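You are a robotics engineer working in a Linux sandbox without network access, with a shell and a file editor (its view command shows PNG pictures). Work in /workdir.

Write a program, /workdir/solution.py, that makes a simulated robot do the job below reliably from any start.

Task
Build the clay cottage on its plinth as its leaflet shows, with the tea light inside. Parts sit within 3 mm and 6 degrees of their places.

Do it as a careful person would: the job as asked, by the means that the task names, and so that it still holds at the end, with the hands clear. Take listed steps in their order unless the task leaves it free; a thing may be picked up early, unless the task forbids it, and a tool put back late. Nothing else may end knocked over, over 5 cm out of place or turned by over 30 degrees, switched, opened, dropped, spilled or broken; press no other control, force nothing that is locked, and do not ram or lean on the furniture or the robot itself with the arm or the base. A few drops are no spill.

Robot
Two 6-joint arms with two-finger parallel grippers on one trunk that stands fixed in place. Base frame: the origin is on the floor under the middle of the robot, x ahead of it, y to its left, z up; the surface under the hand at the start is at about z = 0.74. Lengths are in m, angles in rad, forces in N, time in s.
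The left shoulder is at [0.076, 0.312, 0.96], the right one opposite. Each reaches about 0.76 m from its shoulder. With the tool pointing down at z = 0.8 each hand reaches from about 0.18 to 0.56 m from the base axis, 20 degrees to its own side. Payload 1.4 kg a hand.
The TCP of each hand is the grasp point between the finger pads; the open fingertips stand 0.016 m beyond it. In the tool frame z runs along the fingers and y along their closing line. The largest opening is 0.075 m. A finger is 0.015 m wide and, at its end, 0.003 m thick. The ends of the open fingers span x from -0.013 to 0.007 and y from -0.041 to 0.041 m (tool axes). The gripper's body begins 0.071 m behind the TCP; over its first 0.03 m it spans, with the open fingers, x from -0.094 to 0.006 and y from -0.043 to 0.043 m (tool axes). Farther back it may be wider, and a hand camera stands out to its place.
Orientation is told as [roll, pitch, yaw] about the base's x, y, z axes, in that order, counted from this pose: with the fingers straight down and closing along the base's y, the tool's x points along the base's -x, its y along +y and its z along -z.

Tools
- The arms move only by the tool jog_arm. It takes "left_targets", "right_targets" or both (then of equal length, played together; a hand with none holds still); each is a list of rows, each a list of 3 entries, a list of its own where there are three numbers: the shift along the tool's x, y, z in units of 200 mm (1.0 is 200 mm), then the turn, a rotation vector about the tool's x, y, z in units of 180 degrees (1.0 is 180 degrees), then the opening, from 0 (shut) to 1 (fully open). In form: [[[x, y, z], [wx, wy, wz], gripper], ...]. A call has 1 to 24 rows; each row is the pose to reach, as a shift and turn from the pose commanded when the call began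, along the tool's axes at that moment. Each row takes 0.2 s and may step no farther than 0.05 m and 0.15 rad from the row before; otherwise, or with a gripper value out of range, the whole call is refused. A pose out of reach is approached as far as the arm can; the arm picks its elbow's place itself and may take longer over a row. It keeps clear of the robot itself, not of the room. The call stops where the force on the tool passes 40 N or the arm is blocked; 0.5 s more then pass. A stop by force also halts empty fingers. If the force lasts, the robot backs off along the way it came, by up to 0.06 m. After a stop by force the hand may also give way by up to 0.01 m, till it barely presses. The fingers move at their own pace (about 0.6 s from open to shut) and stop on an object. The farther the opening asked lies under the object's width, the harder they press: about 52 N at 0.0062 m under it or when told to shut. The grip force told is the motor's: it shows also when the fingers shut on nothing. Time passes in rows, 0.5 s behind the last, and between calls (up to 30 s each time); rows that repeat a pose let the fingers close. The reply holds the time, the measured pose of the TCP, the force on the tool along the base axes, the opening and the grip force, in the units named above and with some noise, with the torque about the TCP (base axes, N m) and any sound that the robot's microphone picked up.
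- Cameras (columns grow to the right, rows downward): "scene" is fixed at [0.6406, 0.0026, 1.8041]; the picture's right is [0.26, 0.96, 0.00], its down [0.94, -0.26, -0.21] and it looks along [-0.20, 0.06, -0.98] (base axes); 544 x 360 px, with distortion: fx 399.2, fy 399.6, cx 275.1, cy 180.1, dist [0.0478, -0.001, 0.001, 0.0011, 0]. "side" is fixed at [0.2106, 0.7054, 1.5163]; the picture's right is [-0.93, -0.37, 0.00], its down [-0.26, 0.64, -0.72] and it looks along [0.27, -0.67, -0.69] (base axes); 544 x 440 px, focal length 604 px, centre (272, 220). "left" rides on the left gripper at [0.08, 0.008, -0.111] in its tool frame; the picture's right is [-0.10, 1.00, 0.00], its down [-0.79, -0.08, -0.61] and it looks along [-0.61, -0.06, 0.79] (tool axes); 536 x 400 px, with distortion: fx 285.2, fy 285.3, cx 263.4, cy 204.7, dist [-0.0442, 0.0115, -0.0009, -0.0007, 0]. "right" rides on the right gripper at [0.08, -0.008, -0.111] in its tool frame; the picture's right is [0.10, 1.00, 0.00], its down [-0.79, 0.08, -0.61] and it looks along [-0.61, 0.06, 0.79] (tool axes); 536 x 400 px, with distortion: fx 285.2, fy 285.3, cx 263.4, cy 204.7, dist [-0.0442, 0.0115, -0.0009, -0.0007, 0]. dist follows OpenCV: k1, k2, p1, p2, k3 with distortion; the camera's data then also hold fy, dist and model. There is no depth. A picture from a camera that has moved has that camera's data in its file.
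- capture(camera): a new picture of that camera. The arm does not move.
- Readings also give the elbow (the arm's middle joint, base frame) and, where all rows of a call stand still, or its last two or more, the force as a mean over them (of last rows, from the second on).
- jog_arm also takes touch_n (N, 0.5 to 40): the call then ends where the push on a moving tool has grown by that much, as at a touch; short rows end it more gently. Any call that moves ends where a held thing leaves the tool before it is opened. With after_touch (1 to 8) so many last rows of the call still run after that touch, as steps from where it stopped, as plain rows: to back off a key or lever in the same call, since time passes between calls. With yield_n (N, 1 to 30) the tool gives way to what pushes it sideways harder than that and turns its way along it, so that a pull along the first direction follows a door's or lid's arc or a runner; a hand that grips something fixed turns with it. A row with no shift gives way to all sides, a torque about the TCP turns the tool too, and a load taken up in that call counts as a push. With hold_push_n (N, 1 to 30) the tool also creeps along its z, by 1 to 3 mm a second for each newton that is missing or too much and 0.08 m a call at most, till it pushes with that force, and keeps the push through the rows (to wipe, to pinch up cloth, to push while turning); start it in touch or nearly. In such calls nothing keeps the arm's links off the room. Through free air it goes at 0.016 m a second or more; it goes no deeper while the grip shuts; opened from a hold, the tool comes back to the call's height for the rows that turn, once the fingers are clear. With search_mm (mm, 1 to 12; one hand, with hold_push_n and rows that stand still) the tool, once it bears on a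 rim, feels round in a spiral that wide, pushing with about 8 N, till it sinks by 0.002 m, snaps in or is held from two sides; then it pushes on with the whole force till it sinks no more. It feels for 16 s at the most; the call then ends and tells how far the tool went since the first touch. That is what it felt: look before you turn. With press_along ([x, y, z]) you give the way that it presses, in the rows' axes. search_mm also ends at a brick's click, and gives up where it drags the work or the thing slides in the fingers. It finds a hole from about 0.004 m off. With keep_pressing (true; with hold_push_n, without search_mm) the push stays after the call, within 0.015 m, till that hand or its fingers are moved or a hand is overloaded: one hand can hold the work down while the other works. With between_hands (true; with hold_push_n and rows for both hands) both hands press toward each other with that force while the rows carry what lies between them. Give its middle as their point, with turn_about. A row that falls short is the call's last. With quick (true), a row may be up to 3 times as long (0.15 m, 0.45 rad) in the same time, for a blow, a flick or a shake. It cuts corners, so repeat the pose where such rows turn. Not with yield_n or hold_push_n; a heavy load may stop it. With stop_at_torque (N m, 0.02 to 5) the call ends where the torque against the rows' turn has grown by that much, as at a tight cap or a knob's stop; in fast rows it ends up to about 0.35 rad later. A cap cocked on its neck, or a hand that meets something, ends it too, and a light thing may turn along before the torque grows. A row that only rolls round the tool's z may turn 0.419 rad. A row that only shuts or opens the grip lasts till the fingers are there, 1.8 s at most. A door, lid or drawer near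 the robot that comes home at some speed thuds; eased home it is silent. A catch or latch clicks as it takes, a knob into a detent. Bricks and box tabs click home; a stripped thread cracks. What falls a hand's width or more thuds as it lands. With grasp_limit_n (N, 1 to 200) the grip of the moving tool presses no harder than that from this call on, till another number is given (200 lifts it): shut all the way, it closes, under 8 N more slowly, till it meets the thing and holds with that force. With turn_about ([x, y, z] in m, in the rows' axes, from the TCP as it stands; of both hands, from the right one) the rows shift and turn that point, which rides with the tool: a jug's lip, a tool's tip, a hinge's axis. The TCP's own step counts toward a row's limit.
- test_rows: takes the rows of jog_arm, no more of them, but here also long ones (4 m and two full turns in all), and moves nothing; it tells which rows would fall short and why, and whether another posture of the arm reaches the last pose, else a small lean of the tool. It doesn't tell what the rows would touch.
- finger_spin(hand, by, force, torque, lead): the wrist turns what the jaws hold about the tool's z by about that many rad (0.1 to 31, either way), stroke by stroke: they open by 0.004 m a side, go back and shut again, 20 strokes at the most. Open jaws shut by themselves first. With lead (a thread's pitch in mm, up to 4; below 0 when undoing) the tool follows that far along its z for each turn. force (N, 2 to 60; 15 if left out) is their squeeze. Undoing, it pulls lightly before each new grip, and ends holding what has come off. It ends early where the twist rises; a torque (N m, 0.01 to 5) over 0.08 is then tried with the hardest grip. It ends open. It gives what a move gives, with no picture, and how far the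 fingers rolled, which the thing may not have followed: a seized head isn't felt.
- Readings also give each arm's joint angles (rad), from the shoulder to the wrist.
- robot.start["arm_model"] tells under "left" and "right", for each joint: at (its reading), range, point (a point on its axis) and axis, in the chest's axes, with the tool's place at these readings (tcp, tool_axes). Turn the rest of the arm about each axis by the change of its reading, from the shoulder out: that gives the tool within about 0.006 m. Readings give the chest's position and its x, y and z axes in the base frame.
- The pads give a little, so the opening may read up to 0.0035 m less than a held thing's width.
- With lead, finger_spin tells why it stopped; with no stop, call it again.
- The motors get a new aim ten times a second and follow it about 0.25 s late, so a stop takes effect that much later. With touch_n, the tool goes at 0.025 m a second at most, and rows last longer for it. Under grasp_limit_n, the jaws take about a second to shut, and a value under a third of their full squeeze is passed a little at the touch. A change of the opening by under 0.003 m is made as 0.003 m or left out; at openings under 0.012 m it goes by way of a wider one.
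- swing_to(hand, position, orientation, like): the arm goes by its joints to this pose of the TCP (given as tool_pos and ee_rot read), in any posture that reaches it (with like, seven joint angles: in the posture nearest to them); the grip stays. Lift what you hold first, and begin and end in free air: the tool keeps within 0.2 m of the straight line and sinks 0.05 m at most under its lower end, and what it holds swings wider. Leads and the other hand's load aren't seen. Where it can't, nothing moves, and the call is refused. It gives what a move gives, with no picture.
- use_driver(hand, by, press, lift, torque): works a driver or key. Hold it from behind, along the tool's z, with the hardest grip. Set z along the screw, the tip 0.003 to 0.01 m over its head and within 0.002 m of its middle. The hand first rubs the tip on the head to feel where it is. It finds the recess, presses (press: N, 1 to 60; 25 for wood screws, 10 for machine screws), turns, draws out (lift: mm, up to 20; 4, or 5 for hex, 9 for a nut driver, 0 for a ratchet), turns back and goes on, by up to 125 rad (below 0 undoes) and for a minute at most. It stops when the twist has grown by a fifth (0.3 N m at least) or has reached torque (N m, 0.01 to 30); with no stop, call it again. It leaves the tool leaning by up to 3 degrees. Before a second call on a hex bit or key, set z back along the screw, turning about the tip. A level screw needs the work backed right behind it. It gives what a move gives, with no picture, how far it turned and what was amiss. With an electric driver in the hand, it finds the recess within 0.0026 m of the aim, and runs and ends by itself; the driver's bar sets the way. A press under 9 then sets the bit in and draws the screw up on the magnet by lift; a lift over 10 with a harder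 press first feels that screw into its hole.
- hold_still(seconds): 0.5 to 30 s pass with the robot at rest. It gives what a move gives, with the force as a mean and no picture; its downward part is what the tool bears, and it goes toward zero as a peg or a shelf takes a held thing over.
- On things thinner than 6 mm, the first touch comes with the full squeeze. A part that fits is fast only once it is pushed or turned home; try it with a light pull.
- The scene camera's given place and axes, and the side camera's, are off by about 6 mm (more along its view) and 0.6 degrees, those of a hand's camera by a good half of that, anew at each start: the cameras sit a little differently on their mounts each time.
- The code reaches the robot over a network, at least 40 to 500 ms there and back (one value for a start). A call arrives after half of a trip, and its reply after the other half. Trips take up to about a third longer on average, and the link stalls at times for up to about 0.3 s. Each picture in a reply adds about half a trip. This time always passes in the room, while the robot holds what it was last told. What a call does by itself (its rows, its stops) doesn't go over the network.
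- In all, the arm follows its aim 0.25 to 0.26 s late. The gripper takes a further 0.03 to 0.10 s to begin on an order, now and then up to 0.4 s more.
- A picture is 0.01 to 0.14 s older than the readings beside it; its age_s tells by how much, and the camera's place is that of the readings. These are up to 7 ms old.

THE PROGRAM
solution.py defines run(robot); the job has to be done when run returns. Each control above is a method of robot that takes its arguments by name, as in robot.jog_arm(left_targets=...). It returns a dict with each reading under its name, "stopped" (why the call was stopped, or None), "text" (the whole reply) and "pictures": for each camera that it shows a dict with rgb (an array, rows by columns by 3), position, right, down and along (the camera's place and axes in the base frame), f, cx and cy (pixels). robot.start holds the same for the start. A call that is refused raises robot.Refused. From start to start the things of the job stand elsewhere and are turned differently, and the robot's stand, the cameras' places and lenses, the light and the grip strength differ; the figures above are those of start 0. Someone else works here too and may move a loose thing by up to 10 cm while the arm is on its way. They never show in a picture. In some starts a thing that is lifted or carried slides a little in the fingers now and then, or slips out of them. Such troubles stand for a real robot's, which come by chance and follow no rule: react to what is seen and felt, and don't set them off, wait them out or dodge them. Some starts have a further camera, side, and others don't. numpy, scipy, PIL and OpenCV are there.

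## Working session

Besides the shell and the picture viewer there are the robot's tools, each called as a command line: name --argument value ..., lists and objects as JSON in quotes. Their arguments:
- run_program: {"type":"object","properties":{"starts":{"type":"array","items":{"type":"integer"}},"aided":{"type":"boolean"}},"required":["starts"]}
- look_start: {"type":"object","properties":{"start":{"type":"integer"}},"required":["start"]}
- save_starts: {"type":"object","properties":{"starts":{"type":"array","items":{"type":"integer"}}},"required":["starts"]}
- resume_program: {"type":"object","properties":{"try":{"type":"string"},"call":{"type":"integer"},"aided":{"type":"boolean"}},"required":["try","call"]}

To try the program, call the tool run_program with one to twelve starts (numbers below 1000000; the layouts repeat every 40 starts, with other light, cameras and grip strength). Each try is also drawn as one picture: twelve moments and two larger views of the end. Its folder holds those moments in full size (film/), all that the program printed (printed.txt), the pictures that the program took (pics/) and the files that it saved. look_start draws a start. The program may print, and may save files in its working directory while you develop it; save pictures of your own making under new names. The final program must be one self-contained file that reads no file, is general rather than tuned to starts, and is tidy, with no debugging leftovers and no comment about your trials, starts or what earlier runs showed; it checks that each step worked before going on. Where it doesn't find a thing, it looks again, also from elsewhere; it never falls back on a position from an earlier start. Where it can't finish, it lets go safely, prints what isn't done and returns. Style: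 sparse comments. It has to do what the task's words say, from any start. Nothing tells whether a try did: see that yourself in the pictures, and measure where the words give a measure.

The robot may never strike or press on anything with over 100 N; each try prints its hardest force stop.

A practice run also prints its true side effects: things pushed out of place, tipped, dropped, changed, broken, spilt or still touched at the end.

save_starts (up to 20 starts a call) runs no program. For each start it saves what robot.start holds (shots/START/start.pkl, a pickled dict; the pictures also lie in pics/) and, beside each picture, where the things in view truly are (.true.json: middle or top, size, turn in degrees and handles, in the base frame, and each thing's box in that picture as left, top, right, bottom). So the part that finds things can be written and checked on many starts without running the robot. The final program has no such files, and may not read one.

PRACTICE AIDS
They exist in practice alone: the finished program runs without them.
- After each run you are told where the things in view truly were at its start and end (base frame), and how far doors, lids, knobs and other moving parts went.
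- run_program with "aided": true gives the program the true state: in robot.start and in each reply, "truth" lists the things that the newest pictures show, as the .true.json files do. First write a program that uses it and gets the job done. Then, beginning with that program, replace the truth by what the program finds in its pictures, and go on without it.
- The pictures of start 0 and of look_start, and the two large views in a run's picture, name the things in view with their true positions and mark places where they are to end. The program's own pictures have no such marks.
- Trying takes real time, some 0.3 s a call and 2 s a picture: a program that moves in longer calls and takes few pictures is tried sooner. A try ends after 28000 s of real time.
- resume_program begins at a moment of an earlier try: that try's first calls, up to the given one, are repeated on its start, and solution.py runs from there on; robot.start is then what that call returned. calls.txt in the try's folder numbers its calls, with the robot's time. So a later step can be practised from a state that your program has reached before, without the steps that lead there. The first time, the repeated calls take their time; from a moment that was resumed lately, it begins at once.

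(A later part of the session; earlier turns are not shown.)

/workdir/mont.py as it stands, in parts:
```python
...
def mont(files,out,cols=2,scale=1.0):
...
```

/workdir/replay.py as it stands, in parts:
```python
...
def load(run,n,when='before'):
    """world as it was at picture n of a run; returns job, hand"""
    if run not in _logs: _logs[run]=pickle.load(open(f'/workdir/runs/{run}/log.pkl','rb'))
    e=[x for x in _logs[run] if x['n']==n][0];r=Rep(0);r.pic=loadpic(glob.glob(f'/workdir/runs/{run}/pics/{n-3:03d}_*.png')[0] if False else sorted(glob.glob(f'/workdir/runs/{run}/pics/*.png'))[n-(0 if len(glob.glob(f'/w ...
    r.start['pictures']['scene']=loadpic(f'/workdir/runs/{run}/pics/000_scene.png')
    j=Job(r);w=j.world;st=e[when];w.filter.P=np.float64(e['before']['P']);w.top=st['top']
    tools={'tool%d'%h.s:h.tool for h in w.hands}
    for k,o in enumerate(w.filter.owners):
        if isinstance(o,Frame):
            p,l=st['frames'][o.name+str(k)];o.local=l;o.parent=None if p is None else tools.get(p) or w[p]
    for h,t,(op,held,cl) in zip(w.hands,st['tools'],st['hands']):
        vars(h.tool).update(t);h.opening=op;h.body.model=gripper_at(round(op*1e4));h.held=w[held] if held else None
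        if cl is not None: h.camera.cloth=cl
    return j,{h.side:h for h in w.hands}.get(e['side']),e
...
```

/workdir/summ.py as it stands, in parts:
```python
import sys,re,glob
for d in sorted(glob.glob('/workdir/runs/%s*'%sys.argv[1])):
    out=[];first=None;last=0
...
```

```bash
cd /workdir && sed -n 1,400p runs/013_start38/log.txt | cut -c1-190 | sed -n 20,215p
```

```text
 104   #15 R   r2:365/0.87/0.95 PL:306/0.98/1.00
 104   found roof 2 [ 558. -194.  738.] 108
 122   #16 L   PL:879/0.95/1.00 tea:151/0.97/0.99
 122 GRASP tea light right cost 0.1 pitch 8 [226. 116. 741.] take [-0. -1. 22.]
 128   #17 R to[-11.8 0.6 -91.8 -0.2 0.8 0.0] lag[-1.2  1.1 -2.9] PL:591/0.94/1.00 tea:158/0.97/0.99
 130   #18 R to[-7.0 -0.3 -47.8 0.4 -0.4 -0.0] lag[-0.2  0.8  4.2] PL:470/0.94/1.00 tea:160/0.96/0.98
 131   #19 R to[-3.0 -0.1 -23.4 0.3 -0.1 -0.0] lag[ 0.4 -0.2  2.4] PL:384/0.90/1.00 tea:158/0.95/0.99
 132   #20 R to[0.3 0.6 -0.3 0.0 0.4 -0.0] lag[-0.2 -0.2  0.8] PL:281/0.81/0.99 tea:155/0.90/0.99
 134   gripped 36.4 of 38.0
 138   #21 R  lag[ 0.8  0.3 -2. ] PL:656/0.92/1.00 tea:114/0.94/0.99
 138 PLACE tea light in hand [-0.2 -0.8 0.3 0.5 0.1 0.0] pitch 8
 141   #22 L   PL:874/0.94/1.00 tea:44/1.00/1.00
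 141   #23 R  lag[-0.4 -0.8 -0.6] PL:794/0.95/1.00 tea:115/0.92/0.99
 144   #24 L at[1.9 -3.6 21.9 -0.3 -0.1 -0.1]  PL:802/0.90/1.00 tea:62/0.90/0.96
 144   #25 R at[2.3 -3.8 21.8 -0.1 -0.1 -0.1] lag[2.8 1.  1.5] PL:694/0.95/1.00 tea:115/0.94/0.99
 146   #26 L at[0.7 -3.4 9.4 -0.1 -0.4 0.0]  PL:748/0.92/1.00 tea:58/0.87/1.00
 146   #27 R at[0.2 -3.3 8.0 -0.1 -0.1 -0.1] lag[ 2.1 -0.8  0.2] PL:676/0.92/0.99 tea:115/0.92/0.97
 148   #28 L at[0.8 -3.1 5.5 -0.1 -0.5 -0.2]  PL:731/0.91/1.00 tea:56/0.90/0.99
 148   #29 R at[1.0 -3.2 5.0 -0.0 -0.3 -0.4] lag[1.9 0.5 8.8] PL:686/0.93/1.00 tea:115/0.88/0.98
 150   #30 L at[-1.0 -2.1 5.4 0.2 -0.0 -0.1]  PL:729/0.92/1.00 tea:57/0.91/0.99
 150   #31 R at[-0.2 -1.7 4.8 0.2 0.0 -0.2] lag[ 1.4 -0.6 -2.6] PL:661/0.92/1.00 tea:114/0.88/0.98
 152   #32 L at[-0.6 -1.8 5.0 0.3 -0.1 -0.0]  PL:723/0.92/1.00 tea:55/0.92/1.00
 152   #33 R at[-0.1 -1.7 4.7 0.1 -0.0 -0.2] lag[ 1.4 -1.   8. ] PL:676/0.94/1.00 tea:112/0.88/0.97
 154   #34 L at[-0.4 -0.3 5.4 0.2 -0.0 0.2]  PL:719/0.92/1.00 tea:57/0.90/0.99
 154   #35 R at[0.0 0.0 4.9 0.0 0.0 0.1] lag[-0.   0.1 -2.2] PL:691/0.94/1.00 tea:113/0.90/0.98
 156   #36 L at[-1.1 0.1 -0.0 0.0 -0.1 0.3]  PL:696/0.92/1.00 tea:25/0.95/0.98
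 156   #37 R at[0.1 0.1 0.5 -0.1 -0.2 0.1] lag[-0.1  0.3  4.2] PL:692/0.92/1.00 tea:85/0.88/0.97
 156   release
 161   #38 L at[-0.1 -0.1 0.7 0.2 0.2 0.1]  PL:766/0.93/1.00 tea:120/0.92/0.96
 161   #39 R at[-0.1 -0.3 0.6 0.4 0.1 0.1] lag[-2.4 -0.7 -5.8] PL:730/0.96/1.00 tea:131/0.91/0.99
 161 DONE tea light [-0.1 -0.3 0.6 0.4 0.1 0.1] True
 172   #40 R   PL:777/0.96/1.00 SB:231/0.94/1.00 w1:172/0.52/0.95 gD:207/0.81/1.00
 172 GRASP doorway gable left cost 0.2 pitch 8 [461. 383. 745.] take [ 0.  0. 68.]
 176   #41 L to[-12.4 1.4 -47.1 -0.1 -1.1 1.0] lag[ 0.3 -2.8  0.7] SB:203/0.95/1.00 PL:336/0.97/1.00 gD:280/0.87/0.98
 177   #42 L to[-8.0 2.3 -46.2 -0.3 -0.1 0.3] lag[ 2.2 -0.2  1.8] SB:198/0.96/1.00 PL:338/0.95/1.00 gD:271/0.88/1.00
 178   #43 L to[-4.7 2.5 -24.8 -0.3 -0.1 0.2] lag[ 2.3 -0.9  2.3] SB:189/0.94/1.00 PL:308/0.97/1.00 gD:188/0.85/0.98
 180   #44 L to[-1.2 0.9 -1.4 -0.3 -0.1 0.1] lag[ 0.6 -0.7  1.2] SB:176/0.94/1.00 gD:198/0.88/0.99 PL:277/0.97/1.00
 181   #45 L to[-0.9 0.0 0.1 -0.2 -0.1 0.1] lag[ 0.3 -0.8  0.3] SB:175/0.92/1.00 gD:215/0.82/0.99 PL:273/0.96/1.00
 182   gripped 7.1 of 8.0
 185   #46 L  lag[-0.9 -0.4 -9.3] PL:595/0.91/1.00 gD:162/0.87/1.00
 185 PLACE doorway gable in hand [0.3 0.0 -0.7 0.1 0.1 0.1] pitch 8
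 198   #47 R at[-0.9 -0.3 93.4 -0.7 -0.1 0.7] 
 198   #48 L at[-2.3 0.4 92.5 -0.7 0.5 0.3] lag[ 0.2 -0.9 -2.6] PL:621/0.96/1.00 gD:155/0.88/0.99
 198   #49 R at[-2.3 0.4 92.5 -0.7 0.5 0.3] 
 198   #50 L at[-2.2 0.4 92.3 -0.7 0.6 0.3] lag[ 0.2 -0.9 -2.6] PL:619/0.96/1.00 gD:164/0.86/1.00
 211   #51 R at[-2.5 -2.8 97.0 -3.3 0.5 1.5]  PL:738/0.91/1.00 gD:183/0.79/1.00 MOVED gD[-0.4 -3.3 4.7 -2.6 -0.1 1.3]
 212   #52 R at[-3.1 3.1 23.7 1.4 -0.2 -0.4]  PL:635/0.90/1.00 gD:336/0.84/0.97 MOVED gD[-0.3 1.8 -0.6 1.5 -0.4 -1.0]
 212   #53 L at[-3.0 4.1 23.5 2.1 -0.3 -0.4]  PL:566/0.90/0.99 gD:186/0.90/0.97 MOVED gD[-0.3 1.6 -0.3 0.9 -0.0 -0.1]
 214   #54 R at[-3.1 1.0 9.4 0.5 0.4 -0.2]  PL:581/0.88/1.00 gD:323/0.83/0.98
 214   #55 L at[-2.4 0.8 9.5 0.4 0.2 -0.3]  PL:550/0.92/0.99 gD:181/0.94/1.00
 217   #56 R at[-3.4 0.7 7.2 0.3 0.5 0.0]  PL:580/0.88/1.00 gD:318/0.80/0.98
 217   #57 L at[-2.7 0.4 7.3 0.3 0.5 -0.1]  PL:566/0.91/0.99 gD:180/0.94/0.99
 219   #58 R at[-1.5 2.4 12.2 0.6 0.5 -0.1]  PL:616/0.86/1.00 gD:338/0.83/0.96
 219   #59 L at[-1.3 2.8 11.3 0.5 0.5 -0.1]  PL:560/0.91/0.99 gD:176/0.91/0.99
 221   #60 R at[-2.3 1.4 7.1 0.2 0.8 -0.0]  PL:582/0.89/1.00 gD:318/0.86/0.97
 221   #61 L at[-1.5 1.0 7.1 0.1 0.7 -0.0]  PL:550/0.92/1.00 gD:178/0.94/0.99
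 223   #62 R at[-1.8 0.3 8.0 0.1 0.8 -0.1]  PL:579/0.89/1.00 gD:326/0.85/0.98
 223   #63 L at[-1.6 0.9 7.4 0.1 0.7 -0.0]  PL:551/0.91/1.00 gD:180/0.92/1.00
 226   #64 R at[-2.0 1.2 7.0 0.2 0.8 0.1]  PL:575/0.89/1.00 gD:318/0.82/0.98
 226   #65 L at[-1.3 1.0 7.3 0.1 0.6 0.0]  PL:552/0.92/0.99 gD:181/0.92/0.99
 227   #66 R at[-2.5 -0.9 8.0 0.2 0.7 0.1]  PL:576/0.87/1.00 gD:328/0.77/0.97
 227   #67 L at[-2.3 -0.5 7.3 0.1 0.6 0.0]  PL:576/0.92/1.00 gD:171/0.92/0.99
 230   #68 R at[-3.2 0.6 6.5 0.5 0.9 0.5]  PL:571/0.88/1.00 gD:315/0.80/0.98
 230   #69 L at[-2.2 -0.2 6.8 0.3 0.8 0.3]  PL:572/0.91/0.99 gD:180/0.92/1.00
 232   #70 R at[-2.2 0.1 7.3 0.3 0.8 0.1]  PL:576/0.88/1.00 gD:323/0.83/0.98
 232   #71 L at[-1.5 -0.2 6.8 0.2 0.8 -0.1]  PL:579/0.93/0.99 gD:180/0.92/1.00
 235   #72 R at[-2.3 0.4 6.8 0.4 0.9 0.0]  PL:569/0.89/1.00 gD:310/0.86/0.97
 235   #73 L at[-1.6 -0.1 6.9 0.2 0.8 -0.1]  PL:562/0.91/0.99 gD:179/0.94/1.00
 236   #74 R at[-1.2 -0.1 9.2 0.3 0.8 -0.1]  PL:576/0.88/1.00 gD:323/0.82/0.98
 236   #75 L at[-0.9 0.1 8.9 0.1 0.7 -0.1]  PL:586/0.92/0.99 gD:177/0.91/0.99
 239   #76 R at[-0.3 0.5 0.4 0.2 0.6 -0.2]  PL:581/0.88/1.00 gD:300/0.77/0.96
 239   #77 L at[-0.1 0.7 0.1 0.3 0.7 -0.0]  PL:555/0.90/1.00 gD:124/0.88/1.00
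 239   release
 244   #78 R at[-0.5 1.0 -0.2 0.7 0.0 0.1]  PL:582/0.92/1.00 gD:417/0.91/0.97
 244   #79 L at[-0.3 0.5 -0.2 0.2 0.1 -0.0]  PL:598/0.92/1.00 gD:211/0.88/1.00
 244 DONE doorway gable [-0.3 0.5 -0.2 0.2 0.1 -0.0] True
 262   #80 R   PL:673/0.95/1.00 SB:137/0.96/1.00 gW:311/0.90/0.94
 262 GRASP window gable left cost 0.1 pitch 8 [484. 282. 745.] take [ 0.  0. 68.]
 268   #81 L to[-0.2 -15.4 -50.2 -0.3 0.2 -0.6] lag[-2.  -0.6 -0. ] SB:101/1.00/1.00 PL:576/0.96/1.00 gW:228/0.93/0.96
 269   #82 L to[-7.4 1.3 -44.1 -0.3 0.0 0.1] lag[ 1.  -0.8 -0.6] SB:96/1.00/1.00 PL:629/0.97/1.00 gW:307/0.84/1.00
 270   #83 L to[-4.3 1.0 -23.8 -0.1 0.1 0.2] lag[ 1.  -0.8  1.7] SB:96/1.00/1.00 PL:563/0.98/1.00 gW:223/0.86/1.00
 272   #84 L to[-2.0 -0.1 -1.8 0.0 -0.2 0.3] lag[ 0.1 -1.2  2. ] SB:76/1.00/1.00 PL:497/0.98/1.00 gW:224/0.88/1.00
 273   #85 L to[-2.0 0.5 -1.2 -0.0 -0.2 0.4] lag[ 0.8 -0.9  1.2] SB:76/1.00/1.00 PL:501/0.97/1.00 gW:211/0.88/1.00
 274   #86 L to[-1.6 -0.0 0.3 0.2 -0.0 0.4] lag[ 0.5 -1.1 -0.1] SB:74/1.00/1.00 PL:496/0.96/1.00 gW:202/0.89/1.00
 276   gripped 7.3 of 8.0
 279   #87 L  lag[-1.4 -0.3 -8.9] PL:771/0.97/1.00 gW:166/0.84/1.00 MOVED gW[-0.0 0.1 -2.3 0.3 0.4 0.5]
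 279 PLACE window gable in hand [-1.1 0.1 -1.4 0.3 0.3 0.5] pitch 7
 284   #88 R at[-6.4 -4.6 95.1 -1.1 0.6 -0.3]  PL:676/0.94/1.00 gW:293/0.71/0.98
 284   #89 L at[-4.5 -3.2 95.5 -1.0 0.3 -0.5] lag[-1.7  1.7 -1.5] PL:482/0.92/0.99 gW:158/0.97/0.99
 286   #90 R at[-1.0 0.8 22.3 -0.2 -0.2 0.1]  PL:643/0.85/0.99 gW:309/0.75/0.97
 286   #91 L at[0.3 1.3 22.3 -0.1 -0.3 -0.1] lag[ 1.5 -1.1 -0.2] PL:367/0.93/1.00 gW:154/0.94/1.00
 288   #92 R at[-0.9 0.1 11.4 -0.1 -0.2 0.0]  PL:593/0.89/1.00 gW:312/0.77/0.99
 288   #93 L at[0.4 0.7 11.6 0.0 -0.3 -0.1] lag[ 0.6 -0.7  0.9] PL:373/0.93/1.00 gW:170/0.93/1.00
 291   #94 R at[0.0 -0.1 -0.3 0.1 -0.1 0.2]  PL:571/0.92/1.00 gW:239/0.75/0.98
 291   #95 L at[0.6 0.4 -0.3 0.3 -0.3 0.1] lag[-0.5 -0.4  3.6] PL:350/0.91/1.00 gW:134/0.91/1.00
 291   release
 296   #96 R at[0.0 -0.2 -0.4 -0.2 -0.4 0.1]  PL:579/0.93/1.00 gW:346/0.86/0.98
 296   #97 L at[0.4 0.2 -0.2 -0.0 -0.3 0.1] lag[-1.2  0.1 -3. ] PL:383/0.92/1.00 gW:175/0.81/0.99
 296 DONE window gable [0.4 0.2 -0.2 -0.0 -0.3 0.1] True
 309   #98 R   PL:565/0.91/1.00 SB:259/0.99/1.00 w1:186/0.87/0.95
 309 GRASP wall 1 left cost 2.0 pitch 30 [405. 370. 745.] take [ 0.  0. 52.]
 314   #99 L to[-30.3 -1.1 -59.1 -0.8 0.4 -0.5] lag[-2.5  0.8  1.6] SB:151/1.00/1.00 PL:356/0.95/1.00 w1:191/0.99/1.00
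 316   #100 L to[-22.0 -2.0 -38.9 -0.6 0.2 -0.1] lag[-2.2  0.4 -0.5] SB:138/1.00/1.00 PL:302/0.95/1.00 w1:180/0.98/0.97
 317   #101 L to[-11.7 -0.5 -19.4 0.2 0.1 -0.2] lag[-0.   0.1  0.9] SB:153/0.96/1.00 w1:188/0.80/1.00 PL:255/0.98/1.00
 319   #102 L to[2.5 1.1 -5.4 -1.8 -3.3 -0.5] lag[0.1 0.2 1.1] SB:207/0.95/1.00 w1:182/0.93/0.99 PL:173/0.97/1.00 MOVED w1[1.8 -1.5 -2.5 -0.9 3.4 -1.4]
 320   #103 L to[-2.1 1.3 -1.5 0.9 -0.8 0.0] lag[ 0.6 -0.3  0.6] SB:199/0.97/1.00 w1:144/0.86/0.99 PL:191/0.98/1.00 MOVED w1[-1.4 1.0 -1.5 1.2 0.4 0.3]
 322   #104 L to[2.2 -0.5 0.1 -0.4 -1.9 -0.6] lag[-1.  -0.3 -3. ] SB:206/0.96/1.00 w1:183/0.93/1.00 PL:160/0.98/1.00 MOVED w1[1.3 -1.3 -2.1 -0.8 1.8 -0.9]
 323   gripped 7.1 of 8.0
 326   #105 L  lag[-1.2 -0.9 -6.7] PL:494/0.95/1.00 w1:94/0.93/1.00 MOVED w1[2.6 0.0 0.4 0.4 -2.2 0.6]
 326 PLACE wall 1 in hand [3.2 0.0 2.2 0.5 -0.4 0.5] pitch 30
 334   #106 R   PL:553/0.87/1.00 w1:226/0.86/0.96 MOVED w1[-2.7 0.5 5.2 0.5 -2.3 0.1]
 334   #107 L  lag[-0.4 -0.1 -5. ] PL:249/0.87/1.00 w1:72/0.91/0.98
 336   #108 R at[-1.2 -1.0 81.3 0.2 -0.4 -0.5]  PL:559/0.88/1.00 w1:225/0.72/0.96
 336   #109 L at[-0.7 -1.7 80.4 0.2 -0.3 -0.7] lag[-0.5 -0.2  0.1] PL:258/0.95/1.00 w1:42/0.87/0.99
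 338   #110 R at[-0.5 1.0 70.6 0.0 -0.4 -0.1]  PL:563/0.88/1.00 w1:182/0.78/0.95
 338   #111 L at[0.7 -0.1 70.4 -0.1 -1.0 -0.3] lag[-0.3 -0.3  1.9] PL:264/0.96/1.00 w1:35/0.93/1.00
 341   #112 R at[7.8 1.6 62.6 0.1 -1.8 0.5]  PL:570/0.91/1.00 gW:265/0.23/0.62 w1:173/0.79/0.97
 341   #113 L at[8.7 2.3 61.6 0.1 -2.2 0.6] lag[6.3 0.3 8.5] PL:253/0.86/0.99 gW:281/0.18/0.91 w1:48/0.80/1.00
 343   #114 R at[-5.8 6.5 62.4 0.9 1.0 0.5]  PL:563/0.84/1.00 gD:252/0.13/0.48 w1:170/0.85/0.94
 343   #115 L at[-6.1 5.0 62.3 0.6 1.5 0.4] lag[-4.2  3.7 -4.7] PL:270/0.94/1.00 gD:320/0.18/0.91 w1:63/0.83/1.00
 345   #116 R at[5.0 2.8 62.5 0.2 -1.3 0.7]  PL:562/0.84/1.00 gW:264/0.22/0.61 gD:228/0.13/0.54 w1:181/0.74/0.98
 345   #117 L at[5.9 1.8 64.0 0.0 -3.3 0.5] lag[3.5 0.9 8.7] PL:239/0.87/1.00 gW:292/0.21/0.90 gD:338/0.16/0.94 w1:57/0.88/1.00 MOVED w1[0.5 -0.1 1.5 -0.2 -1.9 0.0]
 347   #118 R at[-5.3 1.7 65.6 0.5 1.3 0.2]  PL:558/0.81/0.99 gW:262/0.26/0.84 gD:250/0.07/0.49 w1:171/0.77/0.95
 347   #119 L at[-6.5 0.4 65.3 0.5 2.5 -0.1] lag[-4.8  0.5 -0.3] PL:280/0.93/1.00 gW:334/0.20/0.96 gD:376/0.21/0.90 w1:55/0.77/0.99 MOVED w1[-1.9 0.1 -0.5 0.1 1.3 -0.2]
 350   #120 R at[5.2 5.2 61.2 1.5 -2.2 0.9]  PL:563/0.90/1.00 gW:253/0.21/0.58 gD:246/0.30/0.75 w1:167/0.84/0.98
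 350   #121 L at[6.6 4.6 60.9 1.1 -3.2 0.6] lag[2.4 2.5 7. ] PL:230/0.85/1.00 gW:310/0.22/0.90 gD:323/0.30/0.98 w1:55/0.82/0.98
 352   #122 R at[-9.0 1.9 63.6 0.7 0.6 -0.7]  PL:550/0.87/1.00 w1:199/0.87/0.99
 352   #123 L at[-9.8 -0.8 64.1 -0.2 2.0 -1.8] lag[-6.7  0.2 -2.9] PL:304/0.95/1.00 w1:42/0.78/0.99 MOVED w1[-1.9 -0.6 -0.6 -0.6 1.4 -0.7]
 354   #124 R at[-3.1 5.6 60.9 1.7 -1.5 -0.6]  PL:564/0.86/1.00 gW:255/0.30/0.87 w1:211/0.86/0.98
 354   #125 L at[-4.5 5.1 60.3 1.7 -0.4 -0.5] lag[-3.5  3.   6.2] PL:255/0.95/1.00 gW:344/0.30/0.95 w1:63/0.86/0.99 MOVED w1[-1.8 0.1 -0.5 0.1 1.2 0.2]
 356   #126 R at[-4.4 1.4 64.3 0.8 -0.8 0.1]  PL:554/0.89/1.00 w1:202/0.76/0.98 MOVED w1[1.6 0.0 -0.1 -0.0 -0.9 0.1]
 356   #127 L at[-4.1 0.1 64.0 0.6 -0.7 0.2] lag[-5.5  0.1 -3.7] PL:265/0.92/1.00 w1:60/0.83/0.99
 359   #128 R at[1.5 -0.7 64.6 0.4 -1.9 0.2]  PL:559/0.89/1.00 gW:246/0.18/0.73 w1:170/0.78/0.98
 359   #129 L at[2.5 -0.0 64.1 0.7 -2.5 0.0] lag[-0.4 -1.1 10.3] PL:253/0.90/0.99 gW:316/0.19/0.93 w1:33/0.83/0.99
 361   #130 R at[-6.0 -1.6 66.6 0.3 0.3 -0.8]  PL:546/0.87/1.00 w1:205/0.87/0.94
 361   #131 L at[-5.7 -2.7 66.5 0.1 0.5 -0.9] lag[-5.2 -1.5 -0.9] PL:283/0.95/0.99 w1:30/0.79/0.99
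 363   #132 R at[2.3 0.0 64.0 0.8 -1.4 -0.4]  PL:549/0.90/1.00 gW:242/0.18/0.73 w1:166/0.75/0.95
 363   #133 L at[3.3 0.3 63.2 0.8 -1.8 -0.4] lag[-0.  -1.9  9.8] PL:250/0.89/1.00 gW:311/0.20/0.92 w1:28/0.81/0.99
 365   #134 R at[-7.0 2.1 63.1 0.7 0.7 0.2]  PL:548/0.86/1.00 w1:164/0.83/0.96
 365   #135 L at[-8.1 0.3 63.2 0.6 1.9 0.1] lag[-5.7  0.3 -3.7] PL:285/0.94/1.00 w1:60/0.83/1.00 MOVED w1[-1.8 0.1 -0.3 0.0 1.3 0.1]
 368   #136 R at[2.7 4.4 61.7 1.7 -1.6 0.9]  PL:555/0.89/1.00 gW:247/0.16/0.68 w1:170/0.75/0.97
 368   #137 L at[4.1 4.1 61.4 1.5 -2.7 0.3] lag[0.2 1.9 7.1] PL:241/0.90/1.00 gW:318/0.21/0.91 w1:60/0.86/0.99
 370   #138 R at[-7.2 -0.9 65.2 0.3 0.7 -0.6]  PL:547/0.87/1.00 w1:209/0.85/0.98
 370   #139 L at[-8.9 -3.0 65.6 -0.1 2.1 -0.7] lag[-5.5 -1.1 -1.8] PL:296/0.94/1.00 w1:33/0.90/0.99 MOVED w1[-2.6 -0.1 -0.3 -0.2 1.5 0.2]
 372   #140 R at[5.2 2.7 62.3 1.4 -2.1 0.5]  PL:544/0.87/1.00 gW:250/0.16/0.60 w1:168/0.75/0.97
 372   #141 L at[6.2 2.8 61.5 1.4 -2.5 -0.1] lag[1.7 0.6 7.9] PL:241/0.86/1.00 gW:301/0.19/0.88 w1:58/0.81/0.99
 374   #142 R at[-8.7 2.7 62.3 1.1 0.5 0.4]  PL:540/0.86/1.00 w1:168/0.82/0.98
 374   #143 L at[-9.2 1.1 62.4 0.9 1.1 0.2] lag[-6.8  0.8 -5.1] PL:288/0.97/1.00 w1:56/0.76/1.00
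 377   #144 R at[-0.9 2.8 62.7 1.3 -1.2 0.2]  PL:542/0.87/1.00 gW:257/0.16/0.70 w1:163/0.71/0.98
 377   #145 L at[-1.3 2.5 62.1 1.2 -0.9 -0.2] lag[-2.3  0.7  7.7] PL:244/0.92/1.00 gW:332/0.21/0.92 w1:70/0.82/1.00
 379   #146 R at[-3.7 0.7 64.1 0.7 -0.1 -0.3]  PL:542/0.88/1.00 gW:254/0.19/0.74 w1:213/0.84/0.99 MOVED w1[1.3 0.2 -0.7 0.2 -0.5 0.3]
 379   #147 L at[-2.9 -1.2 64.2 0.9 -0.2 -0.7] lag[-4.3 -0.5 -2.7] PL:272/0.93/1.00 gW:328/0.24/0.92 w1:34/0.69/0.99
 381   #148 R at[0.7 0.7 63.7 1.1 -1.1 -0.3]  PL:545/0.85/1.00 gW:255/0.21/0.61 w1:173/0.83/0.97
 381   #149 L at[1.8 0.5 63.3 1.2 -1.6 -0.6] lag[-1.  -0.7  9.3] PL:259/0.89/1.00 gW:317/0.20/0.90 w1:34/0.82/1.00
 384 TROUBLE in place the wall does not go into its place
 384 LOCATE plinth True
 385 TEXT None ['right hand out of reach, approached as far as the arm can: row 5 (row 5: the arm would meet the other arm; short by 0.005 m and 0.052 rad)', "right joints allow a turn about
 385 TROUBLE in locate the right arm was stopped on its way
 385 LOCATE plinth True
 385   #150 R   PL:572/0.87/0.99
 385   found plinth [357.  72. 753.] 85
 385 RELAY wall 1
 392   #151 R at[-9.2 2.0 80.6 1.1 0.9 -0.7]  PL:458/0.94/1.00 w1:76/0.89/0.96
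 392 PLACE wall 1 in hand [0.9 0.1 -0.1 0.1 -0.4 -0.1] pitch 27
 400   #152 R   PL:466/0.93/0.99 w1:48/0.83/1.00
 400   #153 L  lag[-8.6 -2.3 -1.5] PL:466/0.92/1.00 w1:95/0.98/0.98
 400   #154 R   PL:460/0.91/1.00 w1:49/0.81/1.00
 400   #155 L  lag[-8.5 -2.3 -1.5] PL:467/0.91/0.99 w1:100/0.95/0.99
 404   #156 R   PL:460/0.95/1.00 w1:111/0.93/0.98
 404   #157 L  lag[ 0.9 -3.5  1.4] PL:472/0.90/1.00 w1:100/0.95/0.95
 405   #158 R   PL:460/0.95/1.00 w1:99/0.89/0.96
 405   #159 L  lag[ 0.6 -2.6  0.4] PL:428/0.86/1.00 w1:101/0.92/0.95
 408   #160 R   PL:460/0.93/1.00 w1:85/0.83/0.97
 408   #161 L  lag[-0.1 -1.   2.1] PL:421/0.83/1.00 w1:91/0.98/0.95
 408   release
 412   #162 R   PL:455/0.91/0.99 w1:294/0.94/1.00
 412   #163 L to[-30.5 -4.5 -66.4 0.2 -0.2 0.6] lag[-0.7  1.1 -5.6] PL:499/0.89/1.00 w1:174/0.96/1.00
 412 DONE wall 1 [-117.7 -23.3 -6.1 -1.0 0.6 87.4] False
 418   #164 R   PL:544/0.96/1.00 SB:182/0.96/1.00
 418 GRASP wall 2 left cost 1.9 pitch 30 [430. 270. 744.] take [ 0.  0. 52.]
 421   #165 L to[-33.0 -1.4 -54.4 -1.7 0.9 1.5] lag[ 0.7 -1.8 -2.7] SB:75/1.00/1.00 PL:605/0.98/1.00 w2:194/0.92/0.97 MOVED w2[2.2 -2.8 -1.7 -2.4 -0.7 -0.4]
 423   #166 L to[-23.6 -2.6 -43.4 0.3 1.6 -0.1] lag[-0.4 -0.8  1.7] SB:79/1.00/1.00 PL:550/0.97/1.00 w2:189/0.87/0.97 MOVED w2[4.7 -0.1 -2.3 0.3 -1.6 -0.0]
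 424   #167 L to[-12.2 1.9 -20.0 1.9 -0.3 0.1] lag[ 2.1 -0.2  2.1] SB:87/1.00/1.00 PL:489/0.97/0.99 w2:157/0.92/0.99 MOVED w2[0.9 1.6 0.4 1.9 0.3 1.1]
 426   #168 L to[1.7 1.0 -0.9 -1.4 -0.7 -0.9] lag[ 0.2 -0.4  0.9] SB:98/1.00/1.00 PL:402/0.95/1.00 w2:174/0.98/1.00
 428   #169 L to[2.0 -1.6 0.7 -0.2 -0.2 -0.7] lag[-1.9  0.2 -1.3] SB:99/1.00/1.00 PL:365/0.96/1.00 w2:186/0.95/1.00
 429   #170 L to[1.0 0.1 -1.1 0.7 -0.2 0.3] lag[-0.1  1.3 -0.7] SB:97/1.00/1.00 PL:381/0.96/1.00 w2:164/0.88/1.00
 430   gripped 7.1 of 8.0
 433   #171 L  lag[-0.5 -0.2 -4.9] PL:636/0.95/0.99 w2:96/0.85/1.00 MOVED w2[-5.9 0.1 -0.3 0.4 3.6 0.6]
 433 PLACE wall 2 in hand [-4.4 0.1 -0.9 0.4 3.6 0.6] pitch 30
 442   #172 R   PL:545/0.98/1.00 w2:129/0.61/1.00 MOVED w2[-1.2 0.0 1.5 -0.1 -0.7 -0.1]
 442   #173 L  lag[-0.5  0.6  0.1] PL:189/0.92/1.00 w2:92/0.92/0.99
 443   #174 R at[-2.5 0.1 80.4 0.1 0.3 -0.3]  PL:547/0.98/1.00 w2:109/0.46/0.99
 443   #175 L at[-1.6 -0.9 79.9 0.1 -0.1 -0.6] lag[-0.9  0.5  0.1] PL:225/0.97/1.00 w2:75/0.96/0.99
 445   #176 R at[-4.2 -0.8 68.7 -0.4 3.7 0.0]  PL:544/0.97/1.00 w2:104/0.72/1.00 MOVED w2[-3.9 -0.5 0.5 -0.5 3.7 0.2]
 445   #177 L at[-2.6 0.0 69.3 0.3 3.0 -0.5] lag[ 0.4 -0.4  0.1] PL:207/0.94/1.00 w2:64/0.79/0.95 MOVED w2[0.9 0.7 1.1 0.7 -0.7 -0.4]
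 448   #178 R at[4.7 -2.5 53.9 -1.9 -4.1 0.4]  PL:523/0.96/1.00 gD:147/0.36/0.89 w2:101/0.76/0.99 MOVED w2[1.7 -1.4 0.2 -1.3 -4.3 -0.2]
```

```bash
cd /workdir && cat mont.py; ls runs/013_start38/pics | head -8; cat dev2.py | head -60
```

```text
import sys,cv2,numpy as np
def mont(files,out,cols=2,scale=1.0):
    ims=[cv2.imread(f) if isinstance(f,str) else f for f in files]
    ims=[i for i in ims if i is not None]
    ims=[cv2.resize(i,None,fx=scale,fy=scale,interpolation=cv2.INTER_CUBIC if scale>1 else cv2.INTER_AREA) for i in ims]
    h=max(i.shape[0] for i in ims);w=max(i.shape[1] for i in ims)
    rows=(len(ims)+cols-1)//cols
    o=np.zeros((rows*h,cols*w,3),np.uint8)
    for k,i in enumerate(ims):
        r,c=divmod(k,cols);o[r*h:r*h+i.shape[0],c*w:c*w+i.shape[1]]=i
    cv2.imwrite(out,o)
if __name__=='__main__':
    mont(sys.argv[4:],sys.argv[1],int(sys.argv[2]),float(sys.argv[3]))
000_left.json
000_left.png
000_right.json
000_right.png
000_scene.json
000_scene.png
000_side.json
000_side.png
import pickle,json,glob,time,sys
from mont import mont
from lay import truth
for f in ['src/a_base.py','src/b_geo.py','src/c_kit.py']: exec(compile(open('/workdir/'+f).read(),f,'exec'))
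np.set_printoptions(precision=3,suppress=True,linewidth=190)
TN={'cottage plinth':'plinth','battery tea light':'tea light','side wall':'wall','clay fence':'fence','clay door':'door','roof half':'roof','roof ridge':'ridge','poplar tree':'poplar'}
def tpose(t):
    n=TN.get(t['name'],t['name']);z={'plinth':0.754,'slotted board':0.7545,'peg board':0.7545}.get(n,t['foot_top_z'][0])
    return n,pose((*t['centre'][:2],z),rz(t['yaw']*DEG))
def titems(s): return [tpose(t) for v in truth(s%40).values() for t in v if TN.get(t['name'],t['name']) in MODELS]
def campose(p):
    u,_,v=np.linalg.svd(np.c_[p['right'],p['down'],p['along']]);return pose(p['position'],u@v)
def loadpic(f):
    p=json.load(open(f[:-4]+'.json'));p['rgb']=cv2.imread(f)[...,::-1].copy();return p
def runpics(d): return [(f.split('_')[-1][:-4],loadpic(f)) for f in sorted(glob.glob(d+'/pics/*.png'))[4:]]
def start(s): return pickle.load(open(f'/workdir/shots/{s}/start.pkl','rb'))
MATN='DARK LAWN WHITE WOOD TILE BLUE BROWN FIR LIME STONE FLAME CREAM CLOTH'.split()
for f in ['src/d_world.py','src/e_view.py']: exec(compile(open('/workdir/'+f).read(),f,'exec'))
def overlay(v,scale=2,flip=True,only=None):
    v.render();im=cv2.resize(np.uint8(v.image[...,::-1]),None,fx=scale,fy=scale,interpolation=cv2.INTER_CUBIC)
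    for b,T in zip(v.shown,v.drawn):
        if only and b not in only: continue
        i,n,mat,be,co,wo=v.outline(b)
        if not len(i): continue
        uv=v.lens.pixel(app(T,b.model.points[i]));o,w=v.crossings(uv,n,3,mat,be,co);ok=((w>0.15)&(np.abs(o)<1.1)).any(1)
        for u,k in zip(v.lens.bend(uv),ok): cv2.circle(im,tuple(np.int32(((u+0.5)*scale-0.5)*16)),13,(255,0,255) if k else (0,0,255),-1,cv2.LINE_AA,4) if not k else cv2.circle(im,tuple(np.int32(((u+0.5)*scale-0.5)*16)),10,(255,80,0),-1,cv2.LINE_AA,4)
    return im[::-1,::-1].copy() if flip else im
def fmt(found): return ' '.join('%s:%d/%.2f/%.2f'%(b.name[:7],m.edges,m.fit,m.fill) for b,m in found.items() if m.edges>=12)
def rect(pic,T,x0,x1,y0,y1,res=0.1,step=5):
    lens=Lens(pic);X,Y=np.meshgrid(np.arange(x0,x1,res),np.arange(y1,y0,-res));P=app(T,np.stack([X,Y,0*X],-1)*MM)
    uv=lens.bend(lens.pixel(P)).astype(np.float32);im=cv2.remap(pic['rgb'][...,::-1].copy(),uv[...,0],uv[...,1],cv2.INTER_CUBIC)
    g=im.copy()
    for x in range(int(np.ceil(x0/step))*step,int(x1),step):
        c=int((x-x0)/res);cv2.line(g,(c,0),(c,9999),(255,255,0) if x else (0,0,255),1)
        if x%(2*step)==0: cv2.putText(im,str(x),(c+1,10),0,0.35,(255,0,255))
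    for y in range(int(np.ceil(y0/step))*step,int(y1),step):
        c=int((y1-y)/res);cv2.line(g,(0,c),(9999,c),(255,255,0) if y else (0,0,255),1)
        if y%(2*step)==0: cv2.putText(im,str(y),(1,c-1),0,0.35,(255,0,255))
    return cv2.addWeighted(im,0.7,g,0.3,0)
def facing(T):
    e=inv(T)[:3,3];return T@pose(R=rz(np.arctan2(e[1],e[0])+np.pi/2)@rx(np.pi/2))
for f in ['src/f_scene.py','src/g_hand.py']: exec(compile(open('/workdir/'+f).read(),f,'exec'))
class Still:
    Refused=KeyError
    def __init__(s,n): s.start=start(n)
    def capture(s,camera): return {'pictures':{camera:s.start['pictures'][camera]}}
```

```bash
cd /workdir && cat > pv.py <<'EOF'
# pv.py RUN out cols scale n1 n2 ... : montage of pictures (hand pictures turned upright)
import sys,glob,cv2
from mont import mont
run=glob.glob('/workdir/runs/'+sys.argv[1])[0]
fs=sorted(glob.glob(run+'/pics/*.png'));off=0 if len(glob.glob(run+'/pics/000_*.png'))==4 else 1
ims=[]
for n in sys.argv[5:]:
    f=fs[int(n)-off];im=cv2.imread(f)
    if 'left' in f or 'right' in f: im=im[::-1,::-1].copy()
    cv2.putText(im,'#'+n+f.split('_')[-1][0],(4,16),0,0.55,(0,0,255),2);ims.append(im)
mont(ims,sys.argv[2],int(sys.argv[3]),float(sys.argv[4]))
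EOF
python3 pv.py 013_start38 /tmp/a.png 2 1.5 110 112 114 111 && echo ok
```

```text
ok
```

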